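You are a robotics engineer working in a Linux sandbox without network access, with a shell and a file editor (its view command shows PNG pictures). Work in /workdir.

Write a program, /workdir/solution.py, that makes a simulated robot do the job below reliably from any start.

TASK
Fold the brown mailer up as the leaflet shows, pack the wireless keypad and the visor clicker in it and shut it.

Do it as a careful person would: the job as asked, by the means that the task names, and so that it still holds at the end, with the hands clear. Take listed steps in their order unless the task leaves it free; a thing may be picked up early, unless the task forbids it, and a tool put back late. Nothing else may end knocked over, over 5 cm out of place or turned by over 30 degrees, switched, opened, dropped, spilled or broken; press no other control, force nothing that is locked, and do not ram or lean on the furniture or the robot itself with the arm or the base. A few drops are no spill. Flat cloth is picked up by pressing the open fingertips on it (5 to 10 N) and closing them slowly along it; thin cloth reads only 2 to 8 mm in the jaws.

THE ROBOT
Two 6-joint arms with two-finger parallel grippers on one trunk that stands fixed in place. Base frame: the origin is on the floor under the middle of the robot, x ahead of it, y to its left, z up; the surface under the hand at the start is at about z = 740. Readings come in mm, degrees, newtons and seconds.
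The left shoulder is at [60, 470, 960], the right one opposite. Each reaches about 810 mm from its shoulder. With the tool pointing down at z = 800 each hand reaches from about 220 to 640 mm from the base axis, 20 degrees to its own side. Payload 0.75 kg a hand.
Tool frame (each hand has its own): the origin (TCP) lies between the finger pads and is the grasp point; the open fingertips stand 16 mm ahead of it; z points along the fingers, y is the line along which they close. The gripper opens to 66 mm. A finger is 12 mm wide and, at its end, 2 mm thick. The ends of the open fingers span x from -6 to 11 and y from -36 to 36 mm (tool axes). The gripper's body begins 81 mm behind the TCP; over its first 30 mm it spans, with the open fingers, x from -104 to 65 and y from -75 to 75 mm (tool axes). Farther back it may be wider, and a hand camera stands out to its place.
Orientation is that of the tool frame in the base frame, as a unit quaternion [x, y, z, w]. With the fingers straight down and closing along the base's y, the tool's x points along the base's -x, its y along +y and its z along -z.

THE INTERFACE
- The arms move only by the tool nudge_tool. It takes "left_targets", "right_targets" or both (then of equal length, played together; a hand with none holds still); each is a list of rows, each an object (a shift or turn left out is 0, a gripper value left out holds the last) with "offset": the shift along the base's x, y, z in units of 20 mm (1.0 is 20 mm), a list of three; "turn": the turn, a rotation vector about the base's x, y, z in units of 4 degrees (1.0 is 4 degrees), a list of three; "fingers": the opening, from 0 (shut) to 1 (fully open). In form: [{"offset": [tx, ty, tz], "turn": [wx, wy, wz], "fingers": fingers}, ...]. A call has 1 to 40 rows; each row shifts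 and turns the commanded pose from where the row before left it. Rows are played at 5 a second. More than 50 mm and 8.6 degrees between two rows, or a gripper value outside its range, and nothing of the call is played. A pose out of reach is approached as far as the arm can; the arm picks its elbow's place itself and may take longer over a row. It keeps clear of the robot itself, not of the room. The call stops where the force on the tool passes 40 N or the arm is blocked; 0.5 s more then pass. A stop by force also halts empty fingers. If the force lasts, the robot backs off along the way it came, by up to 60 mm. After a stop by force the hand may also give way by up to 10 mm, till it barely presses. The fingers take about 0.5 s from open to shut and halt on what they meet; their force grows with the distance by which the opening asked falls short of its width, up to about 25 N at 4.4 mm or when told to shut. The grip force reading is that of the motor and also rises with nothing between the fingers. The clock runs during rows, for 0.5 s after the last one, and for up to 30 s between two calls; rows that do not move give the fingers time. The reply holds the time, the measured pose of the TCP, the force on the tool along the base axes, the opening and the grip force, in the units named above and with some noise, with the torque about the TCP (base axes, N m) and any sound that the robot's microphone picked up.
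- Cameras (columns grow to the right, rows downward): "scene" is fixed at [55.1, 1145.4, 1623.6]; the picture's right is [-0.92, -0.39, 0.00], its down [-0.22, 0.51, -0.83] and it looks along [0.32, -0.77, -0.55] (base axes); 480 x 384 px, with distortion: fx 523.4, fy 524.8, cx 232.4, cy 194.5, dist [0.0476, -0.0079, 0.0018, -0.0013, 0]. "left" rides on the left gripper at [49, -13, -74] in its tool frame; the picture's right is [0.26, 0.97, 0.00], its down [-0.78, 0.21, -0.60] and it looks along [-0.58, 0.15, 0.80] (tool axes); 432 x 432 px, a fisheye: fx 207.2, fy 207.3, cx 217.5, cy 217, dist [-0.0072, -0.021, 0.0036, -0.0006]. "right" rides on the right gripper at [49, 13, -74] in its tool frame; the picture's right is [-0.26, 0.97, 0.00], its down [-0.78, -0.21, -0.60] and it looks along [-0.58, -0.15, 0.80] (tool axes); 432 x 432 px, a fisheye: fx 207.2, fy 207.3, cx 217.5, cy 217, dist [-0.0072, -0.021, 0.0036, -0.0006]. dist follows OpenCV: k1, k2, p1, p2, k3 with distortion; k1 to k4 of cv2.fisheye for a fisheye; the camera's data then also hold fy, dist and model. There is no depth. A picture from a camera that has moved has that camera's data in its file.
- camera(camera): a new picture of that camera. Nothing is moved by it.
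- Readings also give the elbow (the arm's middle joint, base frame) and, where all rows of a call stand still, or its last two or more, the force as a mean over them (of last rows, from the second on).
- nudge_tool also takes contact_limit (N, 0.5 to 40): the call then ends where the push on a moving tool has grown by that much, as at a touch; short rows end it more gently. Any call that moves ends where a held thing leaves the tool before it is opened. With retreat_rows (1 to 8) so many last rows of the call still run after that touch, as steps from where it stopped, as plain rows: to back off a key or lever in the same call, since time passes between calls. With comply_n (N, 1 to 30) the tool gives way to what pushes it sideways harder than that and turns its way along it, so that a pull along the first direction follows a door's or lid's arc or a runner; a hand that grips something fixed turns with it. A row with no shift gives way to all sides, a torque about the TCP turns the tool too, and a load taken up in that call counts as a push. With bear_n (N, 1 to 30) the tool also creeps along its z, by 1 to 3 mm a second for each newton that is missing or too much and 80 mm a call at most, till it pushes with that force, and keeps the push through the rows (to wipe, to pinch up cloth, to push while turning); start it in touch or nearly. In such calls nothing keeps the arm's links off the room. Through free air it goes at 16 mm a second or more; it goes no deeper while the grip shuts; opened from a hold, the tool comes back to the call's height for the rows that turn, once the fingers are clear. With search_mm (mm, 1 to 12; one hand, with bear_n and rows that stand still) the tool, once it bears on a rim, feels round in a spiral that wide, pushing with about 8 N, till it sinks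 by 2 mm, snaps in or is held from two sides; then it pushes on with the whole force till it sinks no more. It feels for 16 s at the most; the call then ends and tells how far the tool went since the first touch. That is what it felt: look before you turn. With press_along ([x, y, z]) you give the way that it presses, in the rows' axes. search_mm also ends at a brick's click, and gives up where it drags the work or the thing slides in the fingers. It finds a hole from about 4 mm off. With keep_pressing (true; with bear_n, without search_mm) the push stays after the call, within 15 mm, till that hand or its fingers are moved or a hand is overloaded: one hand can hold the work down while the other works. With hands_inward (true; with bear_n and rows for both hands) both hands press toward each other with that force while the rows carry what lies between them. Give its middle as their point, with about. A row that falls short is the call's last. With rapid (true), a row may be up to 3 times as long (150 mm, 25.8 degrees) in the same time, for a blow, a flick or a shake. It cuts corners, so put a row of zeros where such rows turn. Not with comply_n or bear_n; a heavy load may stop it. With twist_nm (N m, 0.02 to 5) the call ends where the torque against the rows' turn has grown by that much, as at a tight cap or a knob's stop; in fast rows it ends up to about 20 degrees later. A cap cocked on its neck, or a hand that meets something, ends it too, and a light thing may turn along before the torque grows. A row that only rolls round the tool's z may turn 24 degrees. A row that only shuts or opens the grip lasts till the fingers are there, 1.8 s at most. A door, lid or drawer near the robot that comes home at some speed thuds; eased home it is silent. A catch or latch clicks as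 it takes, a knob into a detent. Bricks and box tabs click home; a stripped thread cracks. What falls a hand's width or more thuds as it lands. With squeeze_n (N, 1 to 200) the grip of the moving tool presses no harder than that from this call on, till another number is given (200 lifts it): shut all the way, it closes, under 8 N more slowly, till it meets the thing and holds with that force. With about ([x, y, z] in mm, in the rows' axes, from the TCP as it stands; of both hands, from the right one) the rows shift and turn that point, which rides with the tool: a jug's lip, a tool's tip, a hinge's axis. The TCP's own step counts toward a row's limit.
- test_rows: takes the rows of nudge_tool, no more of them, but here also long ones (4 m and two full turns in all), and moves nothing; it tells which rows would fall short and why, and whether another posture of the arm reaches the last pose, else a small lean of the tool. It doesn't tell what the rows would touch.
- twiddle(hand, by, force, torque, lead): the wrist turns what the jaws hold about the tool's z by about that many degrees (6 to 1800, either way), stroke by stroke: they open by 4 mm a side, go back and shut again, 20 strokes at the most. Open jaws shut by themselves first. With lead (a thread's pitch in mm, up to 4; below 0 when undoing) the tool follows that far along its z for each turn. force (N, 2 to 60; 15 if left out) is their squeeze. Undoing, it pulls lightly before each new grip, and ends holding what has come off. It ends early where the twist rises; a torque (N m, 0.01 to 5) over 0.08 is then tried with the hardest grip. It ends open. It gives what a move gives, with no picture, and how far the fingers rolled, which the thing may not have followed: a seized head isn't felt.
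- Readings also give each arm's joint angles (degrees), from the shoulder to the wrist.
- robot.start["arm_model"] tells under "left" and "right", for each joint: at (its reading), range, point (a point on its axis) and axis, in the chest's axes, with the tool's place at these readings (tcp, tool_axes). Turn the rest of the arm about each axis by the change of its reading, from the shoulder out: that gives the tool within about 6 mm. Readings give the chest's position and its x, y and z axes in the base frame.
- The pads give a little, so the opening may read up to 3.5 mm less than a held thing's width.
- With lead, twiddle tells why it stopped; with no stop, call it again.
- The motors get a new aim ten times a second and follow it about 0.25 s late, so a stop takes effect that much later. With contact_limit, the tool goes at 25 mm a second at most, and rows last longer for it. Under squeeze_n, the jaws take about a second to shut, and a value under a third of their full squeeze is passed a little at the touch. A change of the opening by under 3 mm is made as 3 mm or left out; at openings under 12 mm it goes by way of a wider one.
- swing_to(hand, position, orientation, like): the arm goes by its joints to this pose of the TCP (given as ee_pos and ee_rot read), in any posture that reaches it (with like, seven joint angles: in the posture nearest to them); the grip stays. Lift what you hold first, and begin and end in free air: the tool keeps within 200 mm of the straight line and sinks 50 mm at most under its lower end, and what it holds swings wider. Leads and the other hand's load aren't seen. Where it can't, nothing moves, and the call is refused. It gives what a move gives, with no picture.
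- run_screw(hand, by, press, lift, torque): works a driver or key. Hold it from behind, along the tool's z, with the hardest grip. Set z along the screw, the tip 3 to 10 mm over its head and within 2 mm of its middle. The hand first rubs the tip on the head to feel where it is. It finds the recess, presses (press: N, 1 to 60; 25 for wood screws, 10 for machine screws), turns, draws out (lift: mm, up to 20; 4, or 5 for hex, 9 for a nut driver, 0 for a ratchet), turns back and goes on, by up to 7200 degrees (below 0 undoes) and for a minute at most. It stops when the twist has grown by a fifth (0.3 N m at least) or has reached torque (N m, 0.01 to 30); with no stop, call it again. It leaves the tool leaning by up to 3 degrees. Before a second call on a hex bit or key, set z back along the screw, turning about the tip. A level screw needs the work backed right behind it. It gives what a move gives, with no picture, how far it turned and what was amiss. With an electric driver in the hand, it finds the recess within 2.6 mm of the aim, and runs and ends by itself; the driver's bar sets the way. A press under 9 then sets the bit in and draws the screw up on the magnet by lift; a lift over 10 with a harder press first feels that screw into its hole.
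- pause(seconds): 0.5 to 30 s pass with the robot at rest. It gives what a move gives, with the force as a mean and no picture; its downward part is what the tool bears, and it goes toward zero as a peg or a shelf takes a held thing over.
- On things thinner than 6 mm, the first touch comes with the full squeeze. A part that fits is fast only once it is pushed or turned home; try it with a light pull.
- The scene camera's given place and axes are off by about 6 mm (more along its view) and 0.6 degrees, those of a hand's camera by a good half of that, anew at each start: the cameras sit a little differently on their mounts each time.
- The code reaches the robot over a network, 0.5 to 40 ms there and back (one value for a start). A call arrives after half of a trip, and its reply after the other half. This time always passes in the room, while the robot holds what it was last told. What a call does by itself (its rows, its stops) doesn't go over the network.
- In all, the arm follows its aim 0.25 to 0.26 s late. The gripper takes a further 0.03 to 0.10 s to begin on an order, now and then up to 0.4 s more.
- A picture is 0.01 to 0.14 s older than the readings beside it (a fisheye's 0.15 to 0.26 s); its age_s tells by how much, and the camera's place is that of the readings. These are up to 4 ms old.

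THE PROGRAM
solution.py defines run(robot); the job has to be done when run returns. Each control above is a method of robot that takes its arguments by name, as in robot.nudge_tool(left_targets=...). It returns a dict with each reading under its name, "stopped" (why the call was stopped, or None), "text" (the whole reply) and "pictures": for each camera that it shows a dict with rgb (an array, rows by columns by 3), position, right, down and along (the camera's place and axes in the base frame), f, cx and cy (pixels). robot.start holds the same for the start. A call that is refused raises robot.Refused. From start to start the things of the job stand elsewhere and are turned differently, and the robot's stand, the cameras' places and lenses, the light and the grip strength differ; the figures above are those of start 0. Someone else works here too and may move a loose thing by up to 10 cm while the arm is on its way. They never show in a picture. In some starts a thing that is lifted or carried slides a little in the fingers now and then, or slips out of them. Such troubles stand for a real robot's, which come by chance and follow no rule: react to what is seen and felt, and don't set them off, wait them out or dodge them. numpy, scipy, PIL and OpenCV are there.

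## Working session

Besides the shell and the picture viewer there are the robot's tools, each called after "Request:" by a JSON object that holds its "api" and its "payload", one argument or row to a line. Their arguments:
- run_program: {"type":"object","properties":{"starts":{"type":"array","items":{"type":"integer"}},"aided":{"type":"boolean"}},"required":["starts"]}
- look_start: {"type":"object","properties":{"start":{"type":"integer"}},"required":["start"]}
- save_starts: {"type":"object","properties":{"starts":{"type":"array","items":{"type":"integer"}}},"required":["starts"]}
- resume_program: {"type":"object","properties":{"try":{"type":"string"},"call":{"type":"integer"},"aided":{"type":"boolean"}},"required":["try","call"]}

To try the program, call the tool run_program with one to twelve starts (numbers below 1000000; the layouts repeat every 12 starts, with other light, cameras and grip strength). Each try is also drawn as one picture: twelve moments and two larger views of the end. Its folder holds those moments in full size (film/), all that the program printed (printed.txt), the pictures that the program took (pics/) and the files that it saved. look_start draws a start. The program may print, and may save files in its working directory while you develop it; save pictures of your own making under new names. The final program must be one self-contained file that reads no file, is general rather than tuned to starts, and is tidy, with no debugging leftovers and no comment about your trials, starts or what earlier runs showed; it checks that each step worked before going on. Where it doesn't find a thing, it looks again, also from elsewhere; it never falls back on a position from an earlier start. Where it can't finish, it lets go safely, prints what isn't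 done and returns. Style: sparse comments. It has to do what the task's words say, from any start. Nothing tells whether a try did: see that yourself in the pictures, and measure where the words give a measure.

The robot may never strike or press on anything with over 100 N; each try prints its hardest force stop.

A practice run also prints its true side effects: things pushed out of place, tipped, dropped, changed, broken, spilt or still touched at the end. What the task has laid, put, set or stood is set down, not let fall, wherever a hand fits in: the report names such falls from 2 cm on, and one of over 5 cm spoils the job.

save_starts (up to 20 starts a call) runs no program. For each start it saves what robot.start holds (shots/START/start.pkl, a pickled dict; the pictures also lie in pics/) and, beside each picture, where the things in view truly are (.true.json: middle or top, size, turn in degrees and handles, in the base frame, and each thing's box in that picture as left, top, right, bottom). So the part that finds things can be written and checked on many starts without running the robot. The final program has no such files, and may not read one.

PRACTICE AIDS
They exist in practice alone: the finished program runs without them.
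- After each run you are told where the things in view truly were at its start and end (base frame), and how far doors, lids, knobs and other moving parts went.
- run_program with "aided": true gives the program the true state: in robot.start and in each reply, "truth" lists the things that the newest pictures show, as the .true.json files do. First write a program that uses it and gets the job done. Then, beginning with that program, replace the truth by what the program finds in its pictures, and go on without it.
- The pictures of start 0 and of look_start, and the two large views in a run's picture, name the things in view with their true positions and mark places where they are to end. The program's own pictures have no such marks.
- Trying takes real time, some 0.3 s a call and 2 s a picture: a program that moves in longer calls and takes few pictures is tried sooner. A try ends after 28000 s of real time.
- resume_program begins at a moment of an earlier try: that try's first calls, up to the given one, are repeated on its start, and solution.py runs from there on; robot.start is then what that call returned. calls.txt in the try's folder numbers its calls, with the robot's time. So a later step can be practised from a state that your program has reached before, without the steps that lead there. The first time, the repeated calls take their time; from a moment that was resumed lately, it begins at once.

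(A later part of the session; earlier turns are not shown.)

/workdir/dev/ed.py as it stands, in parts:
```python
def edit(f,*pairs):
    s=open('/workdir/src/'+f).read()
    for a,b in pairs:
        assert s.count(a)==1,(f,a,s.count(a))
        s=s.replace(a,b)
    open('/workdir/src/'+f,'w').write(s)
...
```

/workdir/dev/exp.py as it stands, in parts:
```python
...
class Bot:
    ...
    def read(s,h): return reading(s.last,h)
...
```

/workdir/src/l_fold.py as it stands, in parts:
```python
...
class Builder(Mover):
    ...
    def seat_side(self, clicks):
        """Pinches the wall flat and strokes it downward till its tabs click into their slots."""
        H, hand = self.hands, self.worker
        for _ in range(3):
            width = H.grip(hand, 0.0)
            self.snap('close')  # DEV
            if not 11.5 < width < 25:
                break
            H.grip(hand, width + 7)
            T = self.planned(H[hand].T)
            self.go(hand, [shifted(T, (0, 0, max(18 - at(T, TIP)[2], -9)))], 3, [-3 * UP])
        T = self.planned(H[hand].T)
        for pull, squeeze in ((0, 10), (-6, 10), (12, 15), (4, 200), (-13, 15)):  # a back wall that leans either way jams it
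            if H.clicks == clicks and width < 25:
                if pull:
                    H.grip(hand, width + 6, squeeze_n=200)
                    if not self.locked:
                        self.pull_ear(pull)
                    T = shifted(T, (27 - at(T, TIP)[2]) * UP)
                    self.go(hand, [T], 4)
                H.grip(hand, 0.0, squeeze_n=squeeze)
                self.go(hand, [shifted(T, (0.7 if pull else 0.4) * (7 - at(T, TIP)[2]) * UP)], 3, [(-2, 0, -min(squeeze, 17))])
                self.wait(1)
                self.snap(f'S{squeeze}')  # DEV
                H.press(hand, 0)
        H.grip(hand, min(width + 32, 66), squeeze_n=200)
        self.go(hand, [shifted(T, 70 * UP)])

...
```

```bash
cd /workdir && cat dev/final.py && cat dev/e22.py && ls
```

```text
# builds the tidy solution.py
import glob,ast,re,sys
s=''.join(open(f).read() for f in sorted(glob.glob('/workdir/src/*.py')))
s=''.join(l for l in s.splitlines(True) if not l.rstrip().endswith('# DEV'))
tree=ast.parse(s)
names=[n.id for n in ast.walk(tree) if isinstance(n,ast.Name) and isinstance(n.ctx,ast.Load)]+[n.attr for n in ast.walk(tree) if isinstance(n,ast.Attribute) and isinstance(n.ctx,ast.Load)]
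for n in ast.walk(tree):
    if isinstance(n,(ast.FunctionDef,ast.ClassDef)) and n.name not in names and not n.name.startswith('__'): print('unused def',n.name)
    if isinstance(n,ast.Name) and isinstance(n.ctx,ast.Store) and n.id not in names and n.id!='_': print('unused name',n.id,n.lineno)
    if isinstance(n,ast.Attribute) and isinstance(n.ctx,ast.Store) and n.attr not in names: print('unused attr',n.attr,n.lineno)
    if isinstance(n,(ast.Import,ast.ImportFrom)):
        for a in n.names:
            if (a.asname or a.name) not in names: print('unused import',a.name)
    if isinstance(n,ast.FunctionDef):
        loads={m.id for m in ast.walk(n) if isinstance(m,ast.Name) and isinstance(m.ctx,ast.Load)}
        for m in ast.walk(n):
            if isinstance(m,ast.Name) and isinstance(m.ctx,ast.Store) and m.id not in loads and m.id!='_': print('unused local',n.name,m.id)
        for a in n.args.args:
            if a.arg not in loads and a.arg not in('self','_'): print('unused arg',n.name,a.arg)
print('lines',s.count('\n'),'longest',max(map(len,s.splitlines())),'over 140:',sum(len(l)>140 for l in s.splitlines()))
open(sys.argv[1] if len(sys.argv)>1 else '/workdir/solution.py','w').write(s)
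def setup(robot):
    R,H,W=begin(robot,'/workdir/runs/095_start147/m/541.pkl')
    H.take(robot.start); R.n = 667
    for h in HANDS:
        a = H[h]; a.goal = a.q; a.way = np.zeros(6); a.told = a.lead(a.goal, a.way); a.lost = True
    R.shown = {}
    V = [H.look(c) for c in ('right',)]
    W.M = W.G @ R.M()
    H.press('right', 0)
    return R,H,W
def fine(W, tag):
    H=W.hands; H.look('right'); A=H.robot.angles()
    print(tag, {ABBR(k):A[k] for k in ('back','front','right outer','right top','right inner')}, state(W,'right'), 'L', H['left'].force, 'clicks', H.clicks, loud=True)
def milk(W, T, squeeze, top=27, low=13, side=-2):
    H, hand = W.hands, 'right'
    H.grip(hand, 15.0, squeeze_n=200)
    W.go(hand, [shifted(T, (top - at(T, TIP)[2]) * UP)], 4)
    H.grip(hand, 0.0, squeeze_n=squeeze)
    fine(W, ' gripped')
    W.go(hand, [shifted(T, (low - at(T, TIP)[2]) * UP)], 3, [(side, 0, -min(squeeze, 17))])
    W.wait(1)
    fine(W, f'stroke {squeeze}')
    H.press(hand, 0)
    return H.clicks
def either(robot):
    if 1049 < robot.start['time'] < 1052: return setup(robot)
    return begin(robot,'/workdir/runs/089_start298/m/683.pkl')
def tabx(W):
    A=W.hands.robot.angles(); a=np.cumsum([A['right outer'],A['right top'],A['right inner']])
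    return round(88.5+np.dot((60.8,7,61.7),cos(a)),2)
def fine(W, tag):
    H=W.hands; H.look('right'); A=H.robot.angles()
    print(tag, [A[k] for k in ('back','front','right outer','right top','right inner')], 'tab', tabx(W), state(W,'right'), 'clicks', H.clicks, loud=True)
def sweep(W, T, squeeze, wide=17.0, top=31, low=12, push=6, step=2):
    H, hand = W.hands, 'right'
    H.grip(hand, wide, squeeze_n=squeeze)
    W.go(hand, [shifted(T, (top - at(T, TIP)[2]) * UP)], 4)
    fine(W, ' open')
    H[hand].opening = 0.0
    W.go(hand, [shifted(T, (low - at(T, TIP)[2]) * UP)], step, [(-2, 0, -push)])
    W.wait(1)
    fine(W, f'sweep {squeeze}')
    H.press(hand, 0)
    return H.clicks
dev
pics
runs
shots
solution.py
src
start0
tools_truth.py
v
```

```bash
cd /workdir && python3 - <<'E'
exec(open('dev/ed.py').read())
edit('l_fold.py',("        for pull, squeeze in ((0, 10), (-6, 10), (12, 15), (4, 200), (-13, 15)):  # a back wall that leans either way jams it\n",
"        for pull, squeeze in STROKES:  # a back wall that leans either way jams it, so the other hand shifts that between strokes\n"))
E
grep -n "^[A-Z_]* = " src/l_fold.py | head -20; grep -n "def pull_ear" -A14 src/l_fold.py
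```

```text
5:CREEP = 8  # seconds for which a crease is held so that it keeps more of its bend
240:    def pull_ear(self, degrees):
241-        """Moves the hand on the ear on round the back wall's crease."""
242-        T = self.planned(self.hands[self.holder].target)
243-        self.go(self.holder, [shifted(T, np.cross((np.radians(degrees), 0, 0), at(T, TIP) - (0, HALF_Y, 0)))], 4, [-12 * UP])
244-
245-    def roll_side(self):
246-        """Rolls the inner wall over the ears and brings it against the outer one."""
247-        hand, (rise, top, inner) = self.worker, self.side
248-        if top + inner < 85:
249-            first = min(np.interp(sum(self.side) + 15, ROLL[:, :3].sum(1), np.arange(len(ROLL))), 1.9)
250-            steps = [roll_pose(*self.side, 14, 40)] + [roll_pose(*row_at(ROLL, u)) for u in np.linspace(first, 5, 18)[1:]]
251-            back = -28 * inner_face(self.side) + 15 * UP
252-        else:  # a wall that has sprung back is first pushed upright from outside
253-            steps = [(shove_pose((HALF_X, -8, 0), (1, 0, 0), (12, -90), a, WALL + 6, 12 + (90 - a) / 7, 12), 66.0)
254-                     for a in np.linspace(rise - 9, 92, 8)]
```

```bash
cd /workdir && python3 - <<'E'
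exec(open('dev/ed.py').read())
edit('l_fold.py',("CREEP = 8  # seconds for which a crease is held so that it keeps more of its bend\n",
"CREEP = 8  # seconds for which a crease is held so that it keeps more of its bend\nSTROKES = ((0, 10), (-6, 10), (12, 15), (4, 200), (-13, 15), (4, 200), (-3, 200))  # degrees of the back wall, squeeze\n"))
E
python3 dev/mk.py && timeout 500 python3 dev/dry.py 90 243,119 2>&1 | tail -8; python3 dev/final.py; grep -n "DEV\|truth" solution.py; python3 -m py_compile solution.py && echo ok; rm -rf /tmp/src_102; cp -r src /tmp/src_102; cp solution.py /tmp/solution_102.py; grep -n "grip(hand, 0.0" solution.py
```

```text
  choose left (-20, 0, 0) 5.9
-- 11 fold the left wing ok=True t=1001 calls=414 pics=108 cpu=6.5
  choose left ((6, -3), 25, 14, 193) 5.5
-- 12 fold the tuck ok=True t=1062 calls=438 pics=112 cpu=9.6
-- 13 fold the right wing ok=True t=1098 calls=450 pics=115 cpu=0.7
  choose left (-35, 63, -24, -45) 3.3
-- 14 shut the lid ok=True t=1201 calls=506 pics=122 cpu=20.4
   NEAR {'shut>back_up>reach>travel': -3, 'reach>move>move>follow': -1, 'shut>go': -1, 'shut>park>look_from>travel': 9}
lines 2592 longest 139 over 140: 0
ok
1790:            H.grip(hand, 0.0)
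1809:        if H.grip(hand, 0.0) < ITEMS[name][0][0] - 8:
1945:        if 6 < H.grip(hand, 0.0) < 16:
2166:            width = H.grip(hand, 0.0)
2181:                H.grip(hand, 0.0, squeeze_n=squeeze)
2391:        H.grip(hand, 0.0)
```

Request:
{"api": "run_program", "payload": {
  "starts": [156,157,158,159,160,161,162,163,164,165,166,167]
}}

```text
start 156: the program ran to its end; ended at 1750 s after 1039 calls; force stops 0; side effects: none; picture: runs/102_start156/film.png
truly, at the start (base frame, mm): brown mailer middle [348.0, 23.0, 741.0], turned -118.0 degrees; wireless keypad middle [548.0, -341.0, 749.0], turned 74.0 degrees; brown mailer inside top [352.0, 21.0, 743.0], turned -118.0 degrees; visor clicker middle [426.0, 338.0, 748.0], turned -137.0 degrees; brown mailer left wall top middle [420.0, 158.0, 741.0], turned to 0.0 degrees (shut 90.0, open 0.0); brown mailer left outer wall middle [404.0, 128.0, 741.0], turned to -0.0 degrees (shut 90.0, open 0.0); brown mailer left front ear middle [324.0, 160.0, 741.0], turned to -0.0 degrees (shut 90.0, open 0.0); brown mailer left inner wall middle [435.0, 188.0, 741.0], turned to 0.0 degrees (shut 90.0, open 0.0); brown mailer left back ear middle [475.0, 80.0, 741.0], turned to 0.0 degrees (shut 90.0, open 0.0); brown mailer front wall middle [272.0, 64.0, 741.0], turned to 0.0 degrees (shut 90.0, open 0.0); brown mailer back wall middle [425.0, -18.0, 741.0], turned to -0.0 degrees (shut 90.0, open 0.0); brown mailer left lid wing middle [548.0, 30.0, 741.0], turned to 0.0 degrees (shut 90.0, open 0.0); brown mailer right wall top middle [276.0, -112.0, 741.0], turned to 0.0 degrees (shut 90.0, open 0.0); brown mailer right outer wall middle [292.0, -82.0, 741.0], turned to -0.0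 degrees (shut 90.0, open 0.0); brown mailer right inner wall middle [261.0, -141.0, 741.0], turned to 0.0 degrees (shut 90.0, open 0.0); brown mailer right front ear middle [221.0, -34.0, 741.0], turned to -0.0 degrees (shut 90.0, open 0.0)
truly, at the end (base frame, mm): brown mailer right wall top middle [333.0, -89.0, 802.0], turned to 92.7 degrees (shut 90.0, open 0.0); brown mailer left wall top middle [335.0, 81.0, 802.0], turned to 92.9 degrees (shut 90.0, open 0.0); brown mailer right outer wall middle [333.0, -92.0, 772.0], turned to 89.6 degrees (shut 90.0, open 0.0); brown mailer left outer wall middle [336.0, 85.0, 772.0], turned to 89.6 degrees (shut 90.0, open 0.0); brown mailer right lid wing middle [334.0, -81.0, 778.0], turned to 89.0 degrees (shut 90.0, open 0.0); brown mailer left lid wing middle [336.0, 74.0, 778.0], turned to 89.0 degrees (shut 90.0, open 0.0); brown mailer right inner wall middle [333.0, -85.0, 772.0], turned to 86.6 degrees (shut 90.0, open 0.0); brown mailer left inner wall middle [335.0, 78.0, 772.0], turned to 86.4 degrees (shut 90.0, open 0.0); brown mailer lid middle [335.0, -4.0, 800.0], turned to 91.5 degrees (shut 90.0, open 0.0); brown mailer front wall middle [277.0, -3.0, 772.0], turned to 89.4 degrees (shut 90.0, open 0.0); mailer leaflet middle [654.0, 365.0, 873.0], turned -90.0 degrees
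truly, parts that move: brown mailer left wall top turns from 90 (shut) to 0 (open) degrees: 0 at the start, 0 to 99.5 on the way, 92.9 at the end; brown mailer left outer wall turns from 90 (shut) to 0 (open) degrees: -0 at the start, -0.1 to 90.4 on the way, 89.6 at the end; brown mailer left front ear turns from 90 (shut) to 0 (open) degrees: -0 at the start, -76.9 to 144 on the way, 89.5 at the end; brown mailer left inner wall turns from 90 (shut) to 0 (open) degrees: 0 at the start, -0.1 to 110.4 on the way, 86.4 at the end; brown mailer left back ear turns from 90 (shut) to 0 (open) degrees: 0 at the start, 0 to 145.2 on the way, 89.5 at the end; brown mailer front wall turns from 90 (shut) to 0 (open) degrees: 0 at the start, 0 to 160.6 on the way, 89.4 at the end; brown mailer back wall turns from 90 (shut) to 0 (open) degrees: -0 at the start, -0 to 128.8 on the way, 90.9 at the end; brown mailer left lid wing turns from 90 (shut) to 0 (open) degrees: 0 at the start, 0 to 149.5 on the way, 89 at the end
The keypad and the clicker are packed and the mailer is shut.

start 157: the program ran to its end; ended at 1853 s after 1111 calls; force stops 0; side effects: none; picture: runs/102_start157/film.png
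truly, at the start (base frame, mm): brown mailer middle [441.0, 10.0, 741.0], turned -153.0 degrees; wireless keypad middle [246.0, -273.0, 749.0], turned 178.0 degrees; brown mailer inside top [443.0, 6.0, 743.0], turned -153.0 degrees; visor clicker middle [696.0, 204.0, 748.0], turned -20.0 degrees; brown mailer right back ear middle [383.0, -117.0, 741.0], turned to 0.0 degrees (shut 90.0, open 0.0); brown mailer right lid wing middle [432.0, -190.0, 741.0], turned to 0.0 degrees (shut 90.0, open 0.0); brown mailer back wall middle [481.0, -68.0, 741.0], turned to -0.0 degrees (shut 90.0, open 0.0); brown mailer right outer wall middle [335.0, -45.0, 741.0], turned to -0.0 degrees (shut 90.0, open 0.0); brown mailer right wall top middle [305.0, -60.0, 741.0], turned to 0.0 degrees (shut 90.0, open 0.0); brown mailer lid middle [520.0, -143.0, 741.0], turned to -0.0 degrees (shut 90.0, open 0.0); brown mailer right inner wall middle [276.0, -75.0, 741.0], turned to 0.0 degrees (shut 90.0, open 0.0); brown mailer tuck flap middle [558.0, -216.0, 741.0], turned to -0.0 degrees (shut 90.0, open 0.0); brown mailer right front ear middle [304.0, 36.0, 741.0], turned to -0.0 degrees (shut 90.0, open 0.0); brown mailer left lid wing middle [609.0, -98.0, 741.0], turned to 0.0 degrees (shut 90.0, open 0.0); brown mailer left back ear middle [578.0, -16.0, 741.0], turned to 0.0 degrees (shut 90.0, open 0.0); brown mailer front wall middle [402.0, 87.0, 741.0], turned to 0.0 degrees (shut 90.0, open 0.0)
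truly, at the end (base frame, mm): brown mailer right wall top middle [388.0, -123.0, 802.0], turned to 93.2 degrees (shut 90.0, open 0.0); brown mailer left wall top middle [390.0, 47.0, 802.0], turned to 93.2 degrees (shut 90.0, open 0.0); brown mailer right outer wall middle [388.0, -126.0, 772.0], turned to 89.6 degrees (shut 90.0, open 0.0); brown mailer left outer wall middle [390.0, 51.0, 772.0], turned to 89.6 degrees (shut 90.0, open 0.0); brown mailer right lid wing middle [388.0, -115.0, 778.0], turned to 89.0 degrees (shut 90.0, open 0.0); brown mailer left lid wing middle [390.0, 39.0, 778.0], turned to 89.4 degrees (shut 90.0, open 0.0); brown mailer right inner wall middle [388.0, -119.0, 772.0], turned to 86.2 degrees (shut 90.0, open 0.0); brown mailer left inner wall middle [390.0, 44.0, 772.0], turned to 86.2 degrees (shut 90.0, open 0.0); brown mailer lid middle [389.0, -38.0, 800.0], turned to 91.2 degrees (shut 90.0, open 0.0); brown mailer front wall middle [332.0, -37.0, 772.0], turned to 89.2 degrees (shut 90.0, open 0.0); brown mailer back wall middle [445.0, -38.0, 772.0], turned to 91.2 degrees (shut 90.0, open 0.0)
truly, parts that move: brown mailer right back ear turns from 90 (shut) to 0 (open) degrees: 0 at the start, -0.1 to 142.4 on the way, 89.5 at the end; brown mailer right lid wing turns from 90 (shut) to 0 (open) degrees: 0 at the start, -1.4 to 149.7 on the way, 89 at the end; brown mailer back wall turns from 90 (shut) to 0 (open) degrees: -0 at the start, -0 to 132.4 on the way, 91.2 at the end; brown mailer right outer wall turns from 90 (shut) to 0 (open) degrees: -0 at the start, -0.2 to 90.4 on the way, 89.6 at the end; brown mailer right wall top turns from 90 (shut) to 0 (open) degrees: 0 at the start, 0 to 98.3 on the way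, 93.2 at the end; brown mailer lid turns from 90 (shut) to 0 (open) degrees: -0 at the start, -6 to 91.2 on the way, 91.2 at the end; brown mailer right inner wall turns from 90 (shut) to 0 (open) degrees: 0 at the start, -0.1 to 99.9 on the way, 86.2 at the end; brown mailer tuck flap turns from 90 (shut) to 0 (open) degrees: -0 at the start, -1.6 to 116.6 on the way, 88.4 at the end
The keypad and the clicker are packed and the mailer is shut.

start 158: the program ran to its end; ended at 1976 s after 1232 calls; force stops 0; side effects: none; picture: runs/102_start158/film.png
truly, at the start (base frame, mm): brown mailer middle [429.0, -14.0, 741.0], turned -140.0 degrees; wireless keypad middle [366.0, -286.0, 749.0], turned -157.0 degrees; brown mailer inside top [431.0, -17.0, 743.0], turned -140.0 degrees; visor clicker middle [715.0, 193.0, 748.0], turned -56.0 degrees; brown mailer right wall top middle [311.0, -112.0, 741.0], turned to 0.0 degrees (shut 90.0, open 0.0); brown mailer right outer wall middle [337.0, -90.0, 741.0], turned to -0.0 degrees (shut 90.0, open 0.0); brown mailer right inner wall middle [286.0, -133.0, 741.0], turned to 0.0 degrees (shut 90.0, open 0.0); brown mailer right back ear middle [399.0, -150.0, 741.0], turned to 0.0 degrees (shut 90.0, open 0.0); brown mailer right front ear middle [289.0, -19.0, 741.0], turned to -0.0 degrees (shut 90.0, open 0.0); brown mailer right lid wing middle [463.0, -211.0, 741.0], turned to 0.0 degrees (shut 90.0, open 0.0); brown mailer back wall middle [485.0, -81.0, 741.0], turned to -0.0 degrees (shut 90.0, open 0.0); brown mailer front wall middle [373.0, 53.0, 741.0], turned to 0.0 degrees (shut 90.0, open 0.0); brown mailer lid middle [539.0, -146.0, 741.0], turned to -0.0 degrees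 (shut 90.0, open 0.0); brown mailer left back ear middle [568.0, -9.0, 741.0], turned to 0.0 degrees (shut 90.0, open 0.0); brown mailer left outer wall middle [520.0, 62.0, 741.0], turned to -0.0 degrees (shut 90.0, open 0.0); brown mailer tuck flap middle [592.0, -209.0, 741.0], turned to -0.0 degrees (shut 90.0, open 0.0)
truly, at the end (base frame, mm): brown mailer right wall top middle [403.0, -128.0, 802.0], turned to 92.5 degrees (shut 90.0, open 0.0); brown mailer left wall top middle [402.0, 42.0, 802.0], turned to 93.8 degrees (shut 90.0, open 0.0); brown mailer right outer wall middle [403.0, -131.0, 772.0], turned to 89.6 degrees (shut 90.0, open 0.0); brown mailer left outer wall middle [402.0, 46.0, 772.0], turned to 89.6 degrees (shut 90.0, open 0.0); brown mailer right lid wing middle [404.0, -120.0, 778.0], turned to 89.0 degrees (shut 90.0, open 0.0); brown mailer left lid wing middle [403.0, 35.0, 778.0], turned to 89.0 degrees (shut 90.0, open 0.0); brown mailer right inner wall middle [403.0, -124.0, 772.0], turned to 86.9 degrees (shut 90.0, open 0.0); brown mailer left inner wall middle [402.0, 39.0, 772.0], turned to 85.5 degrees (shut 90.0, open 0.0); brown mailer lid middle [403.0, -43.0, 800.0], turned to 91.5 degrees (shut 90.0, open 0.0); brown mailer front wall middle [345.0, -43.0, 772.0], turned to 89.4 degrees (shut 90.0, open 0.0); brown mailer back wall middle [458.0, -42.0, 772.0], turned to 90.9 degrees (shut 90.0, open 0.0)
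truly, parts that move: brown mailer right wall top turns from 90 (shut) to 0 (open) degrees: 0 at the start, -0.1 to 98.5 on the way, 92.5 at the end; brown mailer right outer wall turns from 90 (shut) to 0 (open) degrees: -0 at the start, -2.4 to 90.4 on the way, 89.6 at the end; brown mailer right inner wall turns from 90 (shut) to 0 (open) degrees: 0 at the start, 0 to 109.3 on the way, 86.9 at the end; brown mailer right back ear turns from 90 (shut) to 0 (open) degrees: 0 at the start, 0 to 145.2 on the way, 89.5 at the end; brown mailer right front ear turns from 90 (shut) to 0 (open) degrees: -0 at the start, -75.4 to 145.4 on the way, 89.5 at the end; brown mailer right lid wing turns from 90 (shut) to 0 (open) degrees: 0 at the start, -7.9 to 147.5 on the way, 89 at the end; brown mailer back wall turns from 90 (shut) to 0 (open) degrees: -0 at the start, -0 to 130.5 on the way, 90.9 at the end; brown mailer front wall turns from 90 (shut) to 0 (open) degrees: 0 at the start, 0 to 160.1 on the way, 89.4 at the end
The mailer stays where it is: the hands cannot slide the mailer
The keypad and the clicker are packed and the mailer is shut.

start 159: the program ran to its end; ended at 1923 s after 1133 calls; force stops 1, the hardest at 40 N; side effects: none; picture: runs/102_start159/film.png
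truly, at the start (base frame, mm): brown mailer middle [339.0, -68.0, 741.0], turned -140.0 degrees; wireless keypad middle [284.0, -339.0, 749.0], turned 80.0 degrees; brown mailer inside top [341.0, -71.0, 743.0], turned -140.0 degrees; visor clicker middle [663.0, 124.0, 748.0], turned -143.0 degrees; brown mailer right lid wing middle [374.0, -265.0, 741.0], turned to 0.0 degrees (shut 90.0, open 0.0); brown mailer right back ear middle [310.0, -205.0, 741.0], turned to 0.0 degrees (shut 90.0, open 0.0); brown mailer lid middle [450.0, -200.0, 741.0], turned to -0.0 degrees (shut 90.0, open 0.0); brown mailer back wall middle [395.0, -135.0, 741.0], turned to -0.0 degrees (shut 90.0, open 0.0); brown mailer tuck flap middle [502.0, -263.0, 741.0], turned to -0.0 degrees (shut 90.0, open 0.0); brown mailer right outer wall middle [248.0, -145.0, 741.0], turned to -0.0 degrees (shut 90.0, open 0.0); brown mailer right wall top middle [222.0, -167.0, 741.0], turned to 0.0 degrees (shut 90.0, open 0.0); brown mailer right inner wall middle [196.0, -188.0, 741.0], turned to 0.0 degrees (shut 90.0, open 0.0); brown mailer left lid wing middle [526.0, -137.0, 741.0], turned to 0.0 degrees (shut 90.0, open 0.0); brown mailer left back ear middle [478.0, -63.0, 741.0], turned to 0.0 degrees (shut 90.0, open 0.0); brown mailer right front ear middle [200.0, -73.0, 741.0], turned to -0.0 degrees (shut 90.0, open 0.0); brown mailer front wall middle [283.0, -2.0, 741.0], turned to 0.0 degrees (shut 90.0, open 0.0)
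truly, at the end (base frame, mm): brown mailer left wall top middle [342.0, 69.0, 802.0], turned to 93.5 degrees (shut 90.0, open 0.0); brown mailer right wall top middle [344.0, -102.0, 802.0], turned to 90.5 degrees (shut 90.0, open 0.0); brown mailer left outer wall middle [342.0, 72.0, 772.0], turned to 89.6 degrees (shut 90.0, open 0.0); brown mailer right outer wall middle [344.0, -105.0, 772.0], turned to 89.5 degrees (shut 90.0, open 0.0); brown mailer left lid wing middle [343.0, 61.0, 778.0], turned to 89.0 degrees (shut 90.0, open 0.0); brown mailer right lid wing middle [345.0, -93.0, 778.0], turned to 90.1 degrees (shut 90.0, open 0.0); brown mailer left inner wall middle [342.0, 65.0, 772.0], turned to 85.8 degrees (shut 90.0, open 0.0); brown mailer right inner wall middle [344.0, -98.0, 772.0], turned to 88.9 degrees (shut 90.0, open 0.0); brown mailer lid middle [344.0, -16.0, 800.0], turned to 91.3 degrees (shut 90.0, open 0.0); brown mailer front wall middle [286.0, -17.0, 772.0], turned to 89.3 degrees (shut 90.0, open 0.0); brown mailer back wall middle [399.0, -16.0, 772.0], turned to 91.1 degrees (shut 90.0, open 0.0)
truly, parts that move: brown mailer right lid wing turns from 90 (shut) to 0 (open) degrees: 0 at the start, -7.6 to 152.1 on the way, 90.1 at the end; brown mailer right back ear turns from 90 (shut) to 0 (open) degrees: 0 at the start, -0.2 to 143.2 on the way, 89.5 at the end; brown mailer lid turns from 90 (shut) to 0 (open) degrees: -0 at the start, -3.6 to 91.3 on the way, 91.3 at the end; brown mailer back wall turns from 90 (shut) to 0 (open) degrees: -0 at the start, -0 to 130.1 on the way, 91.1 at the end; brown mailer tuck flap turns from 90 (shut) to 0 (open) degrees: -0 at the start, -3 to 116.1 on the way, 88.3 at the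 end; brown mailer right outer wall turns from 90 (shut) to 0 (open) degrees: -0 at the start, -0.3 to 90.4 on the way, 89.5 at the end; brown mailer right wall top turns from 90 (shut) to 0 (open) degrees: 0 at the start, 0 to 98.2 on the way, 90.5 at the end; brown mailer right inner wall turns from 90 (shut) to 0 (open) degrees: 0 at the start, 0 to 112.2 on the way, 88.9 at the end
Trying to bring the mailer within reach: a hand is blocked
The keypad and the clicker are packed and the mailer is shut.

start 160: the program ran to its end; ended at 1785 s after 1040 calls; force stops 0; side effects: none; picture: runs/102_start160/film.png
truly, at the start (base frame, mm): brown mailer middle [313.0, 128.0, 741.0], turned -108.0 degrees; wireless keypad middle [417.0, -181.0, 749.0], turned 27.0 degrees; brown mailer inside top [316.0, 127.0, 743.0], turned -108.0 degrees; visor clicker middle [473.0, 342.0, 748.0], turned -15.0 degrees; brown mailer right back ear middle [360.0, -3.0, 741.0], turned to 0.0 degrees (shut 90.0, open 0.0); brown mailer left inner wall middle [371.0, 305.0, 741.0], turned to 0.0 degrees (shut 90.0, open 0.0); brown mailer left wall top middle [360.0, 274.0, 741.0], turned to 0.0 degrees (shut 90.0, open 0.0); brown mailer right wall top middle [265.0, -17.0, 741.0], turned to 0.0 degrees (shut 90.0, open 0.0); brown mailer right outer wall middle [275.0, 15.0, 741.0], turned to -0.0 degrees (shut 90.0, open 0.0); brown mailer right inner wall middle [255.0, -48.0, 741.0], turned to 0.0 degrees (shut 90.0, open 0.0); brown mailer left outer wall middle [350.0, 242.0, 741.0], turned to -0.0 degrees (shut 90.0, open 0.0); brown mailer right lid wing middle [446.0, -20.0, 741.0], turned to 0.0 degrees (shut 90.0, open 0.0); brown mailer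 left front ear middle [266.0, 260.0, 741.0], turned to -0.0 degrees (shut 90.0, open 0.0); brown mailer left back ear middle [428.0, 206.0, 741.0], turned to 0.0 degrees (shut 90.0, open 0.0); brown mailer back wall middle [395.0, 101.0, 741.0], turned to -0.0 degrees (shut 90.0, open 0.0); brown mailer lid middle [476.0, 75.0, 741.0], turned to -0.0 degrees (shut 90.0, open 0.0)
truly, at the end (base frame, mm): brown mailer left wall top middle [331.0, 82.0, 802.0], turned to 92.9 degrees (shut 90.0, open 0.0); brown mailer right wall top middle [331.0, -89.0, 802.0], turned to 92.3 degrees (shut 90.0, open 0.0); brown mailer left outer wall middle [331.0, 85.0, 772.0], turned to 89.6 degrees (shut 90.0, open 0.0); brown mailer left lid wing middle [331.0, 74.0, 778.0], turned to 89.0 degrees (shut 90.0, open 0.0); brown mailer left inner wall middle [331.0, 78.0, 772.0], turned to 86.4 degrees (shut 90.0, open 0.0); brown mailer right outer wall middle [331.0, -92.0, 772.0], turned to 89.6 degrees (shut 90.0, open 0.0); brown mailer right lid wing middle [332.0, -81.0, 778.0], turned to 89.0 degrees (shut 90.0, open 0.0); brown mailer right inner wall middle [331.0, -85.0, 772.0], turned to 87.0 degrees (shut 90.0, open 0.0); brown mailer lid middle [331.0, -4.0, 800.0], turned to 91.2 degrees (shut 90.0, open 0.0); brown mailer front wall middle [274.0, -4.0, 772.0], turned to 89.2 degrees (shut 90.0, open 0.0); brown mailer back wall middle [387.0, -3.0, 772.0], turned to 91.2 degrees (shut 90.0, open 0.0); mailer leaflet middle [654.0, 465.0, 873.0], turned -90.0 degrees
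truly, parts that move: brown mailer right back ear turns from 90 (shut) to 0 (open) degrees: 0 at the start, 0 to 142.6 on the way, 89.5 at the end; brown mailer left inner wall turns from 90 (shut) to 0 (open) degrees: 0 at the start, -0.1 to 107 on the way, 86.4 at the end; brown mailer left wall top turns from 90 (shut) to 0 (open) degrees: 0 at the start, 0 to 99.4 on the way, 92.9 at the end; brown mailer right wall top turns from 90 (shut) to 0 (open) degrees: 0 at the start, 0 to 99.1 on the way, 92.3 at the end; brown mailer right outer wall turns from 90 (shut) to 0 (open) degrees: -0 at the start, -0.1 to 90.4 on the way, 89.6 at the end; brown mailer right inner wall turns from 90 (shut) to 0 (open) degrees: 0 at the start, 0 to 111 on the way, 87 at the end; brown mailer left outer wall turns from 90 (shut) to 0 (open) degrees: -0 at the start, -0.1 to 90.4 on the way, 89.6 at the end; brown mailer right lid wing turns from 90 (shut) to 0 (open) degrees: 0 at the start, -7.2 to 149.2 on the way, 89 at the end
The keypad and the clicker are packed and the mailer is shut.

start 161: the program ran to its end; ended at 1822 s after 1097 calls; force stops 0; side effects: none; picture: runs/102_start161/film.png
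truly, at the start (base frame, mm): brown mailer middle [357.0, 73.0, 741.0], turned -106.0 degrees; wireless keypad middle [471.0, -181.0, 749.0], turned -104.0 degrees; brown mailer inside top [360.0, 72.0, 743.0], turned -106.0 degrees; visor clicker middle [456.0, 426.0, 748.0], turned -152.0 degrees; brown mailer right outer wall middle [324.0, -41.0, 741.0], turned to -0.0 degrees (shut 90.0, open 0.0); brown mailer right wall top middle [315.0, -74.0, 741.0], turned to 0.0 degrees (shut 90.0, open 0.0); brown mailer right back ear middle [409.0, -56.0, 741.0], turned to 0.0 degrees (shut 90.0, open 0.0); brown mailer right inner wall middle [306.0, -106.0, 741.0], turned to 0.0 degrees (shut 90.0, open 0.0); brown mailer right front ear middle [244.0, -9.0, 741.0], turned to -0.0 degrees (shut 90.0, open 0.0); brown mailer back wall middle [440.0, 50.0, 741.0], turned to -0.0 degrees (shut 90.0, open 0.0); brown mailer right lid wing middle [496.0, -69.0, 741.0], turned to 0.0 degrees (shut 90.0, open 0.0); brown mailer front wall middle [273.0, 97.0, 741.0], turned to 0.0 degrees (shut 90.0, open 0.0); brown mailer lid middle [523.0, 26.0, 741.0], turned to -0.0 degrees (shut 90.0, open 0.0); brown mailer left inner wall middle [407.0, 252.0, 741.0], turned to 0.0 degrees (shut 90.0, open 0.0); mailer leaflet middle [654.0, 465.0, 873.0], turned -90.0 degrees; brown mailer left wall top middle [398.0, 220.0, 741.0], turned to 0.0 degrees (shut 90.0, open 0.0)
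truly, at the end (base frame, mm): brown mailer left wall top middle [339.0, 80.0, 802.0], turned to 93.4 degrees (shut 90.0, open 0.0); brown mailer right wall top middle [337.0, -90.0, 802.0], turned to 92.9 degrees (shut 90.0, open 0.0); brown mailer left outer wall middle [339.0, 83.0, 772.0], turned to 89.6 degrees (shut 90.0, open 0.0); brown mailer left lid wing middle [340.0, 72.0, 778.0], turned to 89.0 degrees (shut 90.0, open 0.0); brown mailer left inner wall middle [339.0, 76.0, 772.0], turned to 85.9 degrees (shut 90.0, open 0.0); brown mailer right outer wall middle [337.0, -94.0, 772.0], turned to 89.6 degrees (shut 90.0, open 0.0); brown mailer right lid wing middle [338.0, -82.0, 778.0], turned to 90.7 degrees (shut 90.0, open 0.0); brown mailer right inner wall middle [337.0, -86.0, 772.0], turned to 86.4 degrees (shut 90.0, open 0.0); brown mailer lid middle [338.0, -5.0, 800.0], turned to 91.5 degrees (shut 90.0, open 0.0); brown mailer front wall middle [281.0, -4.0, 772.0], turned to 89.4 degrees (shut 90.0, open 0.0); mailer leaflet middle [654.0, 465.0, 873.0], turned -90.0 degrees
truly, parts that move: brown mailer right outer wall turns from 90 (shut) to 0 (open) degrees: -0 at the start, -0.1 to 90.4 on the way, 89.6 at the end; brown mailer right wall top turns from 90 (shut) to 0 (open) degrees: 0 at the start, -0.2 to 98.9 on the way, 92.9 at the end; brown mailer right back ear turns from 90 (shut) to 0 (open) degrees: 0 at the start, -0.1 to 141.3 on the way, 89.5 at the end; brown mailer right inner wall turns from 90 (shut) to 0 (open) degrees: 0 at the start, -0.1 to 109.4 on the way, 86.4 at the end; brown mailer right front ear turns from 90 (shut) to 0 (open) degrees: -0 at the start, -72 to 147.4 on the way, 89.5 at the end; brown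 mailer back wall turns from 90 (shut) to 0 (open) degrees: -0 at the start, -0 to 129.2 on the way, 90.9 at the end; brown mailer right lid wing turns from 90 (shut) to 0 (open) degrees: 0 at the start, -6.3 to 153.1 on the way, 90.7 at the end; brown mailer front wall turns from 90 (shut) to 0 (open) degrees: 0 at the start, 0 to 159.1 on the way, 89.4 at the end
The keypad and the clicker are packed and the mailer is shut.

start 162: the program ran to its end; ended at 1923 s after 1099 calls; force stops 0; side effects: none; picture: runs/102_start162/film.png
truly, at the start (base frame, mm): brown mailer middle [331.0, 96.0, 741.0], turned -111.0 degrees; wireless keypad middle [470.0, -185.0, 749.0], turned 13.0 degrees; brown mailer inside top [334.0, 94.0, 743.0], turned -111.0 degrees; visor clicker middle [436.0, 369.0, 748.0], turned 82.0 degrees; brown mailer left inner wall middle [398.0, 269.0, 741.0], turned to 0.0 degrees (shut 90.0, open 0.0); brown mailer left wall top middle [386.0, 238.0, 741.0], turned to 0.0 degrees (shut 90.0, open 0.0); brown mailer left outer wall middle [374.0, 207.0, 741.0], turned to -0.0 degrees (shut 90.0, open 0.0); brown mailer left back ear middle [450.0, 167.0, 741.0], turned to 0.0 degrees (shut 90.0, open 0.0); brown mailer left front ear middle [290.0, 229.0, 741.0], turned to -0.0 degrees (shut 90.0, open 0.0); brown mailer left lid wing middle [528.0, 126.0, 741.0], turned to 0.0 degrees (shut 90.0, open 0.0); brown mailer back wall middle [412.0, 64.0, 741.0], turned to -0.0 degrees (shut 90.0, open 0.0); brown mailer front wall middle [250.0, 127.0, 741.0], turned to 0.0 degrees (shut 90.0, open 0.0); brown mailer right wall top middle [275.0, -47.0, 741.0], turned to 0.0 degrees (shut 90.0, open 0.0); brown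 mailer right inner wall middle [263.0, -78.0, 741.0], turned to 0.0 degrees (shut 90.0, open 0.0); brown mailer right outer wall middle [288.0, -15.0, 741.0], turned to -0.0 degrees (shut 90.0, open 0.0); brown mailer lid middle [492.0, 33.0, 741.0], turned to -0.0 degrees (shut 90.0, open 0.0)
truly, at the end (base frame, mm): brown mailer right wall top middle [327.0, -96.0, 802.0], turned to 91.8 degrees (shut 90.0, open 0.0); brown mailer left wall top middle [332.0, 74.0, 802.0], turned to 92.9 degrees (shut 90.0, open 0.0); brown mailer left outer wall middle [332.0, 78.0, 772.0], turned to 89.6 degrees (shut 90.0, open 0.0); brown mailer right outer wall middle [327.0, -99.0, 772.0], turned to 89.6 degrees (shut 90.0, open 0.0); brown mailer right lid wing middle [327.0, -88.0, 778.0], turned to 89.0 degrees (shut 90.0, open 0.0); brown mailer left lid wing middle [332.0, 67.0, 778.0], turned to 89.2 degrees (shut 90.0, open 0.0); brown mailer right inner wall middle [327.0, -92.0, 772.0], turned to 87.5 degrees (shut 90.0, open 0.0); brown mailer left inner wall middle [332.0, 71.0, 772.0], turned to 86.4 degrees (shut 90.0, open 0.0); brown mailer lid middle [330.0, -11.0, 800.0], turned to 91.3 degrees (shut 90.0, open 0.0); brown mailer front wall middle [272.0, -9.0, 772.0], turned to 89.2 degrees (shut 90.0, open 0.0); mailer leaflet middle [654.0, 465.0, 873.0], turned -90.0 degrees
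truly, parts that move: brown mailer left inner wall turns from 90 (shut) to 0 (open) degrees: 0 at the start, -0.1 to 111 on the way, 86.4 at the end; brown mailer left wall top turns from 90 (shut) to 0 (open) degrees: 0 at the start, -0.4 to 99.4 on the way, 92.9 at the end; brown mailer left outer wall turns from 90 (shut) to 0 (open) degrees: -0 at the start, -0.1 to 90.4 on the way, 89.6 at the end; brown mailer left back ear turns from 90 (shut) to 0 (open) degrees: 0 at the start, 0 to 148.5 on the way, 89.5 at the end; brown mailer left front ear turns from 90 (shut) to 0 (open) degrees: -0 at the start, -73.9 to 144.1 on the way, 89.5 at the end; brown mailer left lid wing turns from 90 (shut) to 0 (open) degrees: 0 at the start, 0 to 150.7 on the way, 89.2 at the end; brown mailer back wall turns from 90 (shut) to 0 (open) degrees: -0 at the start, -0 to 129.2 on the way, 91.2 at the end; brown mailer front wall turns from 90 (shut) to 0 (open) degrees: 0 at the start, 0 to 159.7 on the way, 89.2 at the end
Trying to raise the back wall: the back wall does not stay up
The keypad and the clicker are packed and the mailer is shut.

start 163: the program ran to its end; ended at 1808 s after 1036 calls; force stops 0; side effects: none; picture: runs/102_start163/film.png
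truly, at the start (base frame, mm): brown mailer middle [315.0, 5.0, 741.0], turned -84.0 degrees; wireless keypad middle [530.0, -281.0, 749.0], turned -144.0 degrees; brown mailer inside top [319.0, 5.0, 743.0], turned -84.0 degrees; visor clicker middle [429.0, 254.0, 748.0], turned 108.0 degrees; brown mailer left wall top middle [300.0, 157.0, 741.0], turned to 0.0 degrees (shut 90.0, open 0.0); brown mailer left outer wall middle [303.0, 123.0, 741.0], turned to -0.0 degrees (shut 90.0, open 0.0); brown mailer left inner wall middle [296.0, 190.0, 741.0], turned to 0.0 degrees (shut 90.0, open 0.0); brown mailer left back ear middle [389.0, 123.0, 741.0], turned to 0.0 degrees (shut 90.0, open 0.0); brown mailer left front ear middle [219.0, 106.0, 741.0], turned to -0.0 degrees (shut 90.0, open 0.0); brown mailer left lid wing middle [477.0, 121.0, 741.0], turned to 0.0 degrees (shut 90.0, open 0.0); brown mailer back wall middle [401.0, 13.0, 741.0], turned to -0.0 degrees (shut 90.0, open 0.0); brown mailer front wall middle [228.0, -4.0, 741.0], turned to 0.0 degrees (shut 90.0, open 0.0); brown mailer lid middle [486.0, 22.0, 741.0], turned to -0.0 degrees (shut 90.0, open 0.0); brown mailer right back ear middle [411.0, -96.0, 741.0], turned to 0.0 degrees (shut 90.0, open 0.0); brown mailer right outer wall middle [327.0, -114.0, 741.0], turned to -0.0 degrees (shut 90.0, open 0.0); brown mailer tuck flap middle [568.0, 30.0, 741.0], turned to -0.0 degrees (shut 90.0, open 0.0)
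truly, at the end (base frame, mm): brown mailer left wall top middle [336.0, 81.0, 802.0], turned to 93.1 degrees (shut 90.0, open 0.0); brown mailer right wall top middle [337.0, -89.0, 802.0], turned to 92.2 degrees (shut 90.0, open 0.0); brown mailer left outer wall middle [336.0, 84.0, 772.0], turned to 89.6 degrees (shut 90.0, open 0.0); brown mailer right outer wall middle [337.0, -93.0, 772.0], turned to 89.6 degrees (shut 90.0, open 0.0); brown mailer left lid wing middle [337.0, 73.0, 778.0], turned to 89.0 degrees (shut 90.0, open 0.0); brown mailer left inner wall middle [336.0, 77.0, 772.0], turned to 86.3 degrees (shut 90.0, open 0.0); brown mailer right lid wing middle [337.0, -81.0, 778.0], turned to 89.0 degrees (shut 90.0, open 0.0); brown mailer right inner wall middle [337.0, -85.0, 772.0], turned to 87.1 degrees (shut 90.0, open 0.0); brown mailer lid middle [337.0, -4.0, 800.0], turned to 91.2 degrees (shut 90.0, open 0.0); brown mailer front wall middle [279.0, -4.0, 772.0], turned to 89.2 degrees (shut 90.0, open 0.0); mailer leaflet middle [659.0, 360.0, 873.0], turned -89.0 degrees
truly, parts that move: brown mailer left wall top turns from 90 (shut) to 0 (open) degrees: 0 at the start, 0 to 98.9 on the way, 93.1 at the end; brown mailer left outer wall turns from 90 (shut) to 0 (open) degrees: -0 at the start, -0.1 to 90.4 on the way, 89.6 at the end; brown mailer left inner wall turns from 90 (shut) to 0 (open) degrees: 0 at the start, -0.1 to 108.9 on the way, 86.3 at the end; brown mailer left back ear turns from 90 (shut) to 0 (open) degrees: 0 at the start, 0 to 142.2 on the way, 89.5 at the end; brown mailer left front ear turns from 90 (shut) to 0 (open) degrees: -0 at the start, -75.5 to 142.8 on the way, 89.5 at the end; brown mailer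 left lid wing turns from 90 (shut) to 0 (open) degrees: 0 at the start, 0 to 148.2 on the way, 89 at the end; brown mailer back wall turns from 90 (shut) to 0 (open) degrees: -0 at the start, -0 to 129.9 on the way, 91.2 at the end; brown mailer front wall turns from 90 (shut) to 0 (open) degrees: 0 at the start, 0 to 160.1 on the way, 89.2 at the end
The keypad and the clicker are packed and the mailer is shut.

start 164: the program ran to its end; ended at 1808 s after 1033 calls; force stops 0; side effects: none; picture: runs/102_start164/film.png
truly, at the start (base frame, mm): brown mailer middle [326.0, 230.0, 741.0], turned -111.0 degrees; wireless keypad middle [424.0, -112.0, 749.0], turned -139.0 degrees; brown mailer inside top [330.0, 228.0, 743.0], turned -111.0 degrees; visor clicker middle [478.0, 490.0, 748.0], turned -10.0 degrees; brown mailer right inner wall middle [260.0, 56.0, 741.0], turned to 0.0 degrees (shut 90.0, open 0.0); brown mailer right wall top middle [272.0, 87.0, 741.0], turned to 0.0 degrees (shut 90.0, open 0.0); brown mailer right outer wall middle [284.0, 118.0, 741.0], turned to -0.0 degrees (shut 90.0, open 0.0); brown mailer right back ear middle [367.0, 96.0, 741.0], turned to 0.0 degrees (shut 90.0, open 0.0); brown mailer right front ear middle [207.0, 158.0, 741.0], turned to -0.0 degrees (shut 90.0, open 0.0); brown mailer right lid wing middle [453.0, 75.0, 741.0], turned to 0.0 degrees (shut 90.0, open 0.0); brown mailer left inner wall middle [393.0, 404.0, 741.0], turned to 0.0 degrees (shut 90.0, open 0.0); brown mailer left wall top middle [381.0, 372.0, 741.0], turned to 0.0 degrees (shut 90.0, open 0.0); brown mailer back wall middle [408.0, 199.0, 741.0], turned to -0.0 degrees (shut 90.0, open 0.0); brown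 mailer left outer wall middle [369.0, 341.0, 741.0], turned to -0.0 degrees (shut 90.0, open 0.0); brown mailer left front ear middle [286.0, 363.0, 741.0], turned to -0.0 degrees (shut 90.0, open 0.0); brown mailer front wall middle [245.0, 261.0, 741.0], turned to 0.0 degrees (shut 90.0, open 0.0)
truly, at the end (base frame, mm): brown mailer left wall top middle [343.0, 82.0, 802.0], turned to 92.9 degrees (shut 90.0, open 0.0); brown mailer right wall top middle [339.0, -88.0, 802.0], turned to 93.0 degrees (shut 90.0, open 0.0); brown mailer left outer wall middle [343.0, 85.0, 772.0], turned to 89.6 degrees (shut 90.0, open 0.0); brown mailer right outer wall middle [339.0, -92.0, 772.0], turned to 89.6 degrees (shut 90.0, open 0.0); brown mailer left lid wing middle [344.0, 74.0, 778.0], turned to 89.0 degrees (shut 90.0, open 0.0); brown mailer right lid wing middle [340.0, -80.0, 778.0], turned to 90.6 degrees (shut 90.0, open 0.0); brown mailer left inner wall middle [343.0, 78.0, 772.0], turned to 86.4 degrees (shut 90.0, open 0.0); brown mailer right inner wall middle [339.0, -85.0, 772.0], turned to 86.4 degrees (shut 90.0, open 0.0); brown mailer lid middle [342.0, -3.0, 800.0], turned to 91.3 degrees (shut 90.0, open 0.0); brown mailer front wall middle [284.0, -2.0, 772.0], turned to 89.3 degrees (shut 90.0, open 0.0); brown mailer back wall middle [397.0, -4.0, 772.0], turned to 91.1 degrees (shut 90.0, open 0.0)
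truly, parts that move: brown mailer right inner wall turns from 90 (shut) to 0 (open) degrees: 0 at the start, -0.1 to 106.8 on the way, 86.4 at the end; brown mailer right wall top turns from 90 (shut) to 0 (open) degrees: 0 at the start, 0 to 98.9 on the way, 93 at the end; brown mailer right outer wall turns from 90 (shut) to 0 (open) degrees: -0 at the start, -0.2 to 90.4 on the way, 89.6 at the end; brown mailer right back ear turns from 90 (shut) to 0 (open) degrees: 0 at the start, 0 to 146.4 on the way, 89.5 at the end; brown mailer right front ear turns from 90 (shut) to 0 (open) degrees: -0 at the start, -75.2 to 147.4 on the way, 89.5 at the end; brown mailer right lid wing turns from 90 (shut) to 0 (open) degrees: 0 at the start, -5.8 to 152.9 on the way, 90.6 at the end; brown mailer left inner wall turns from 90 (shut) to 0 (open) degrees: 0 at the start, -0.1 to 109.2 on the way, 86.4 at the end; brown mailer left wall top turns from 90 (shut) to 0 (open) degrees: 0 at the start, 0 to 99.1 on the way, 92.9 at the end
The keypad and the clicker are packed and the mailer is shut.

start 165: the program ran to its end; ended at 438 s after 272 calls; force stops 1, the hardest at 40 N; side effects: none; picture: runs/102_start165/film.png
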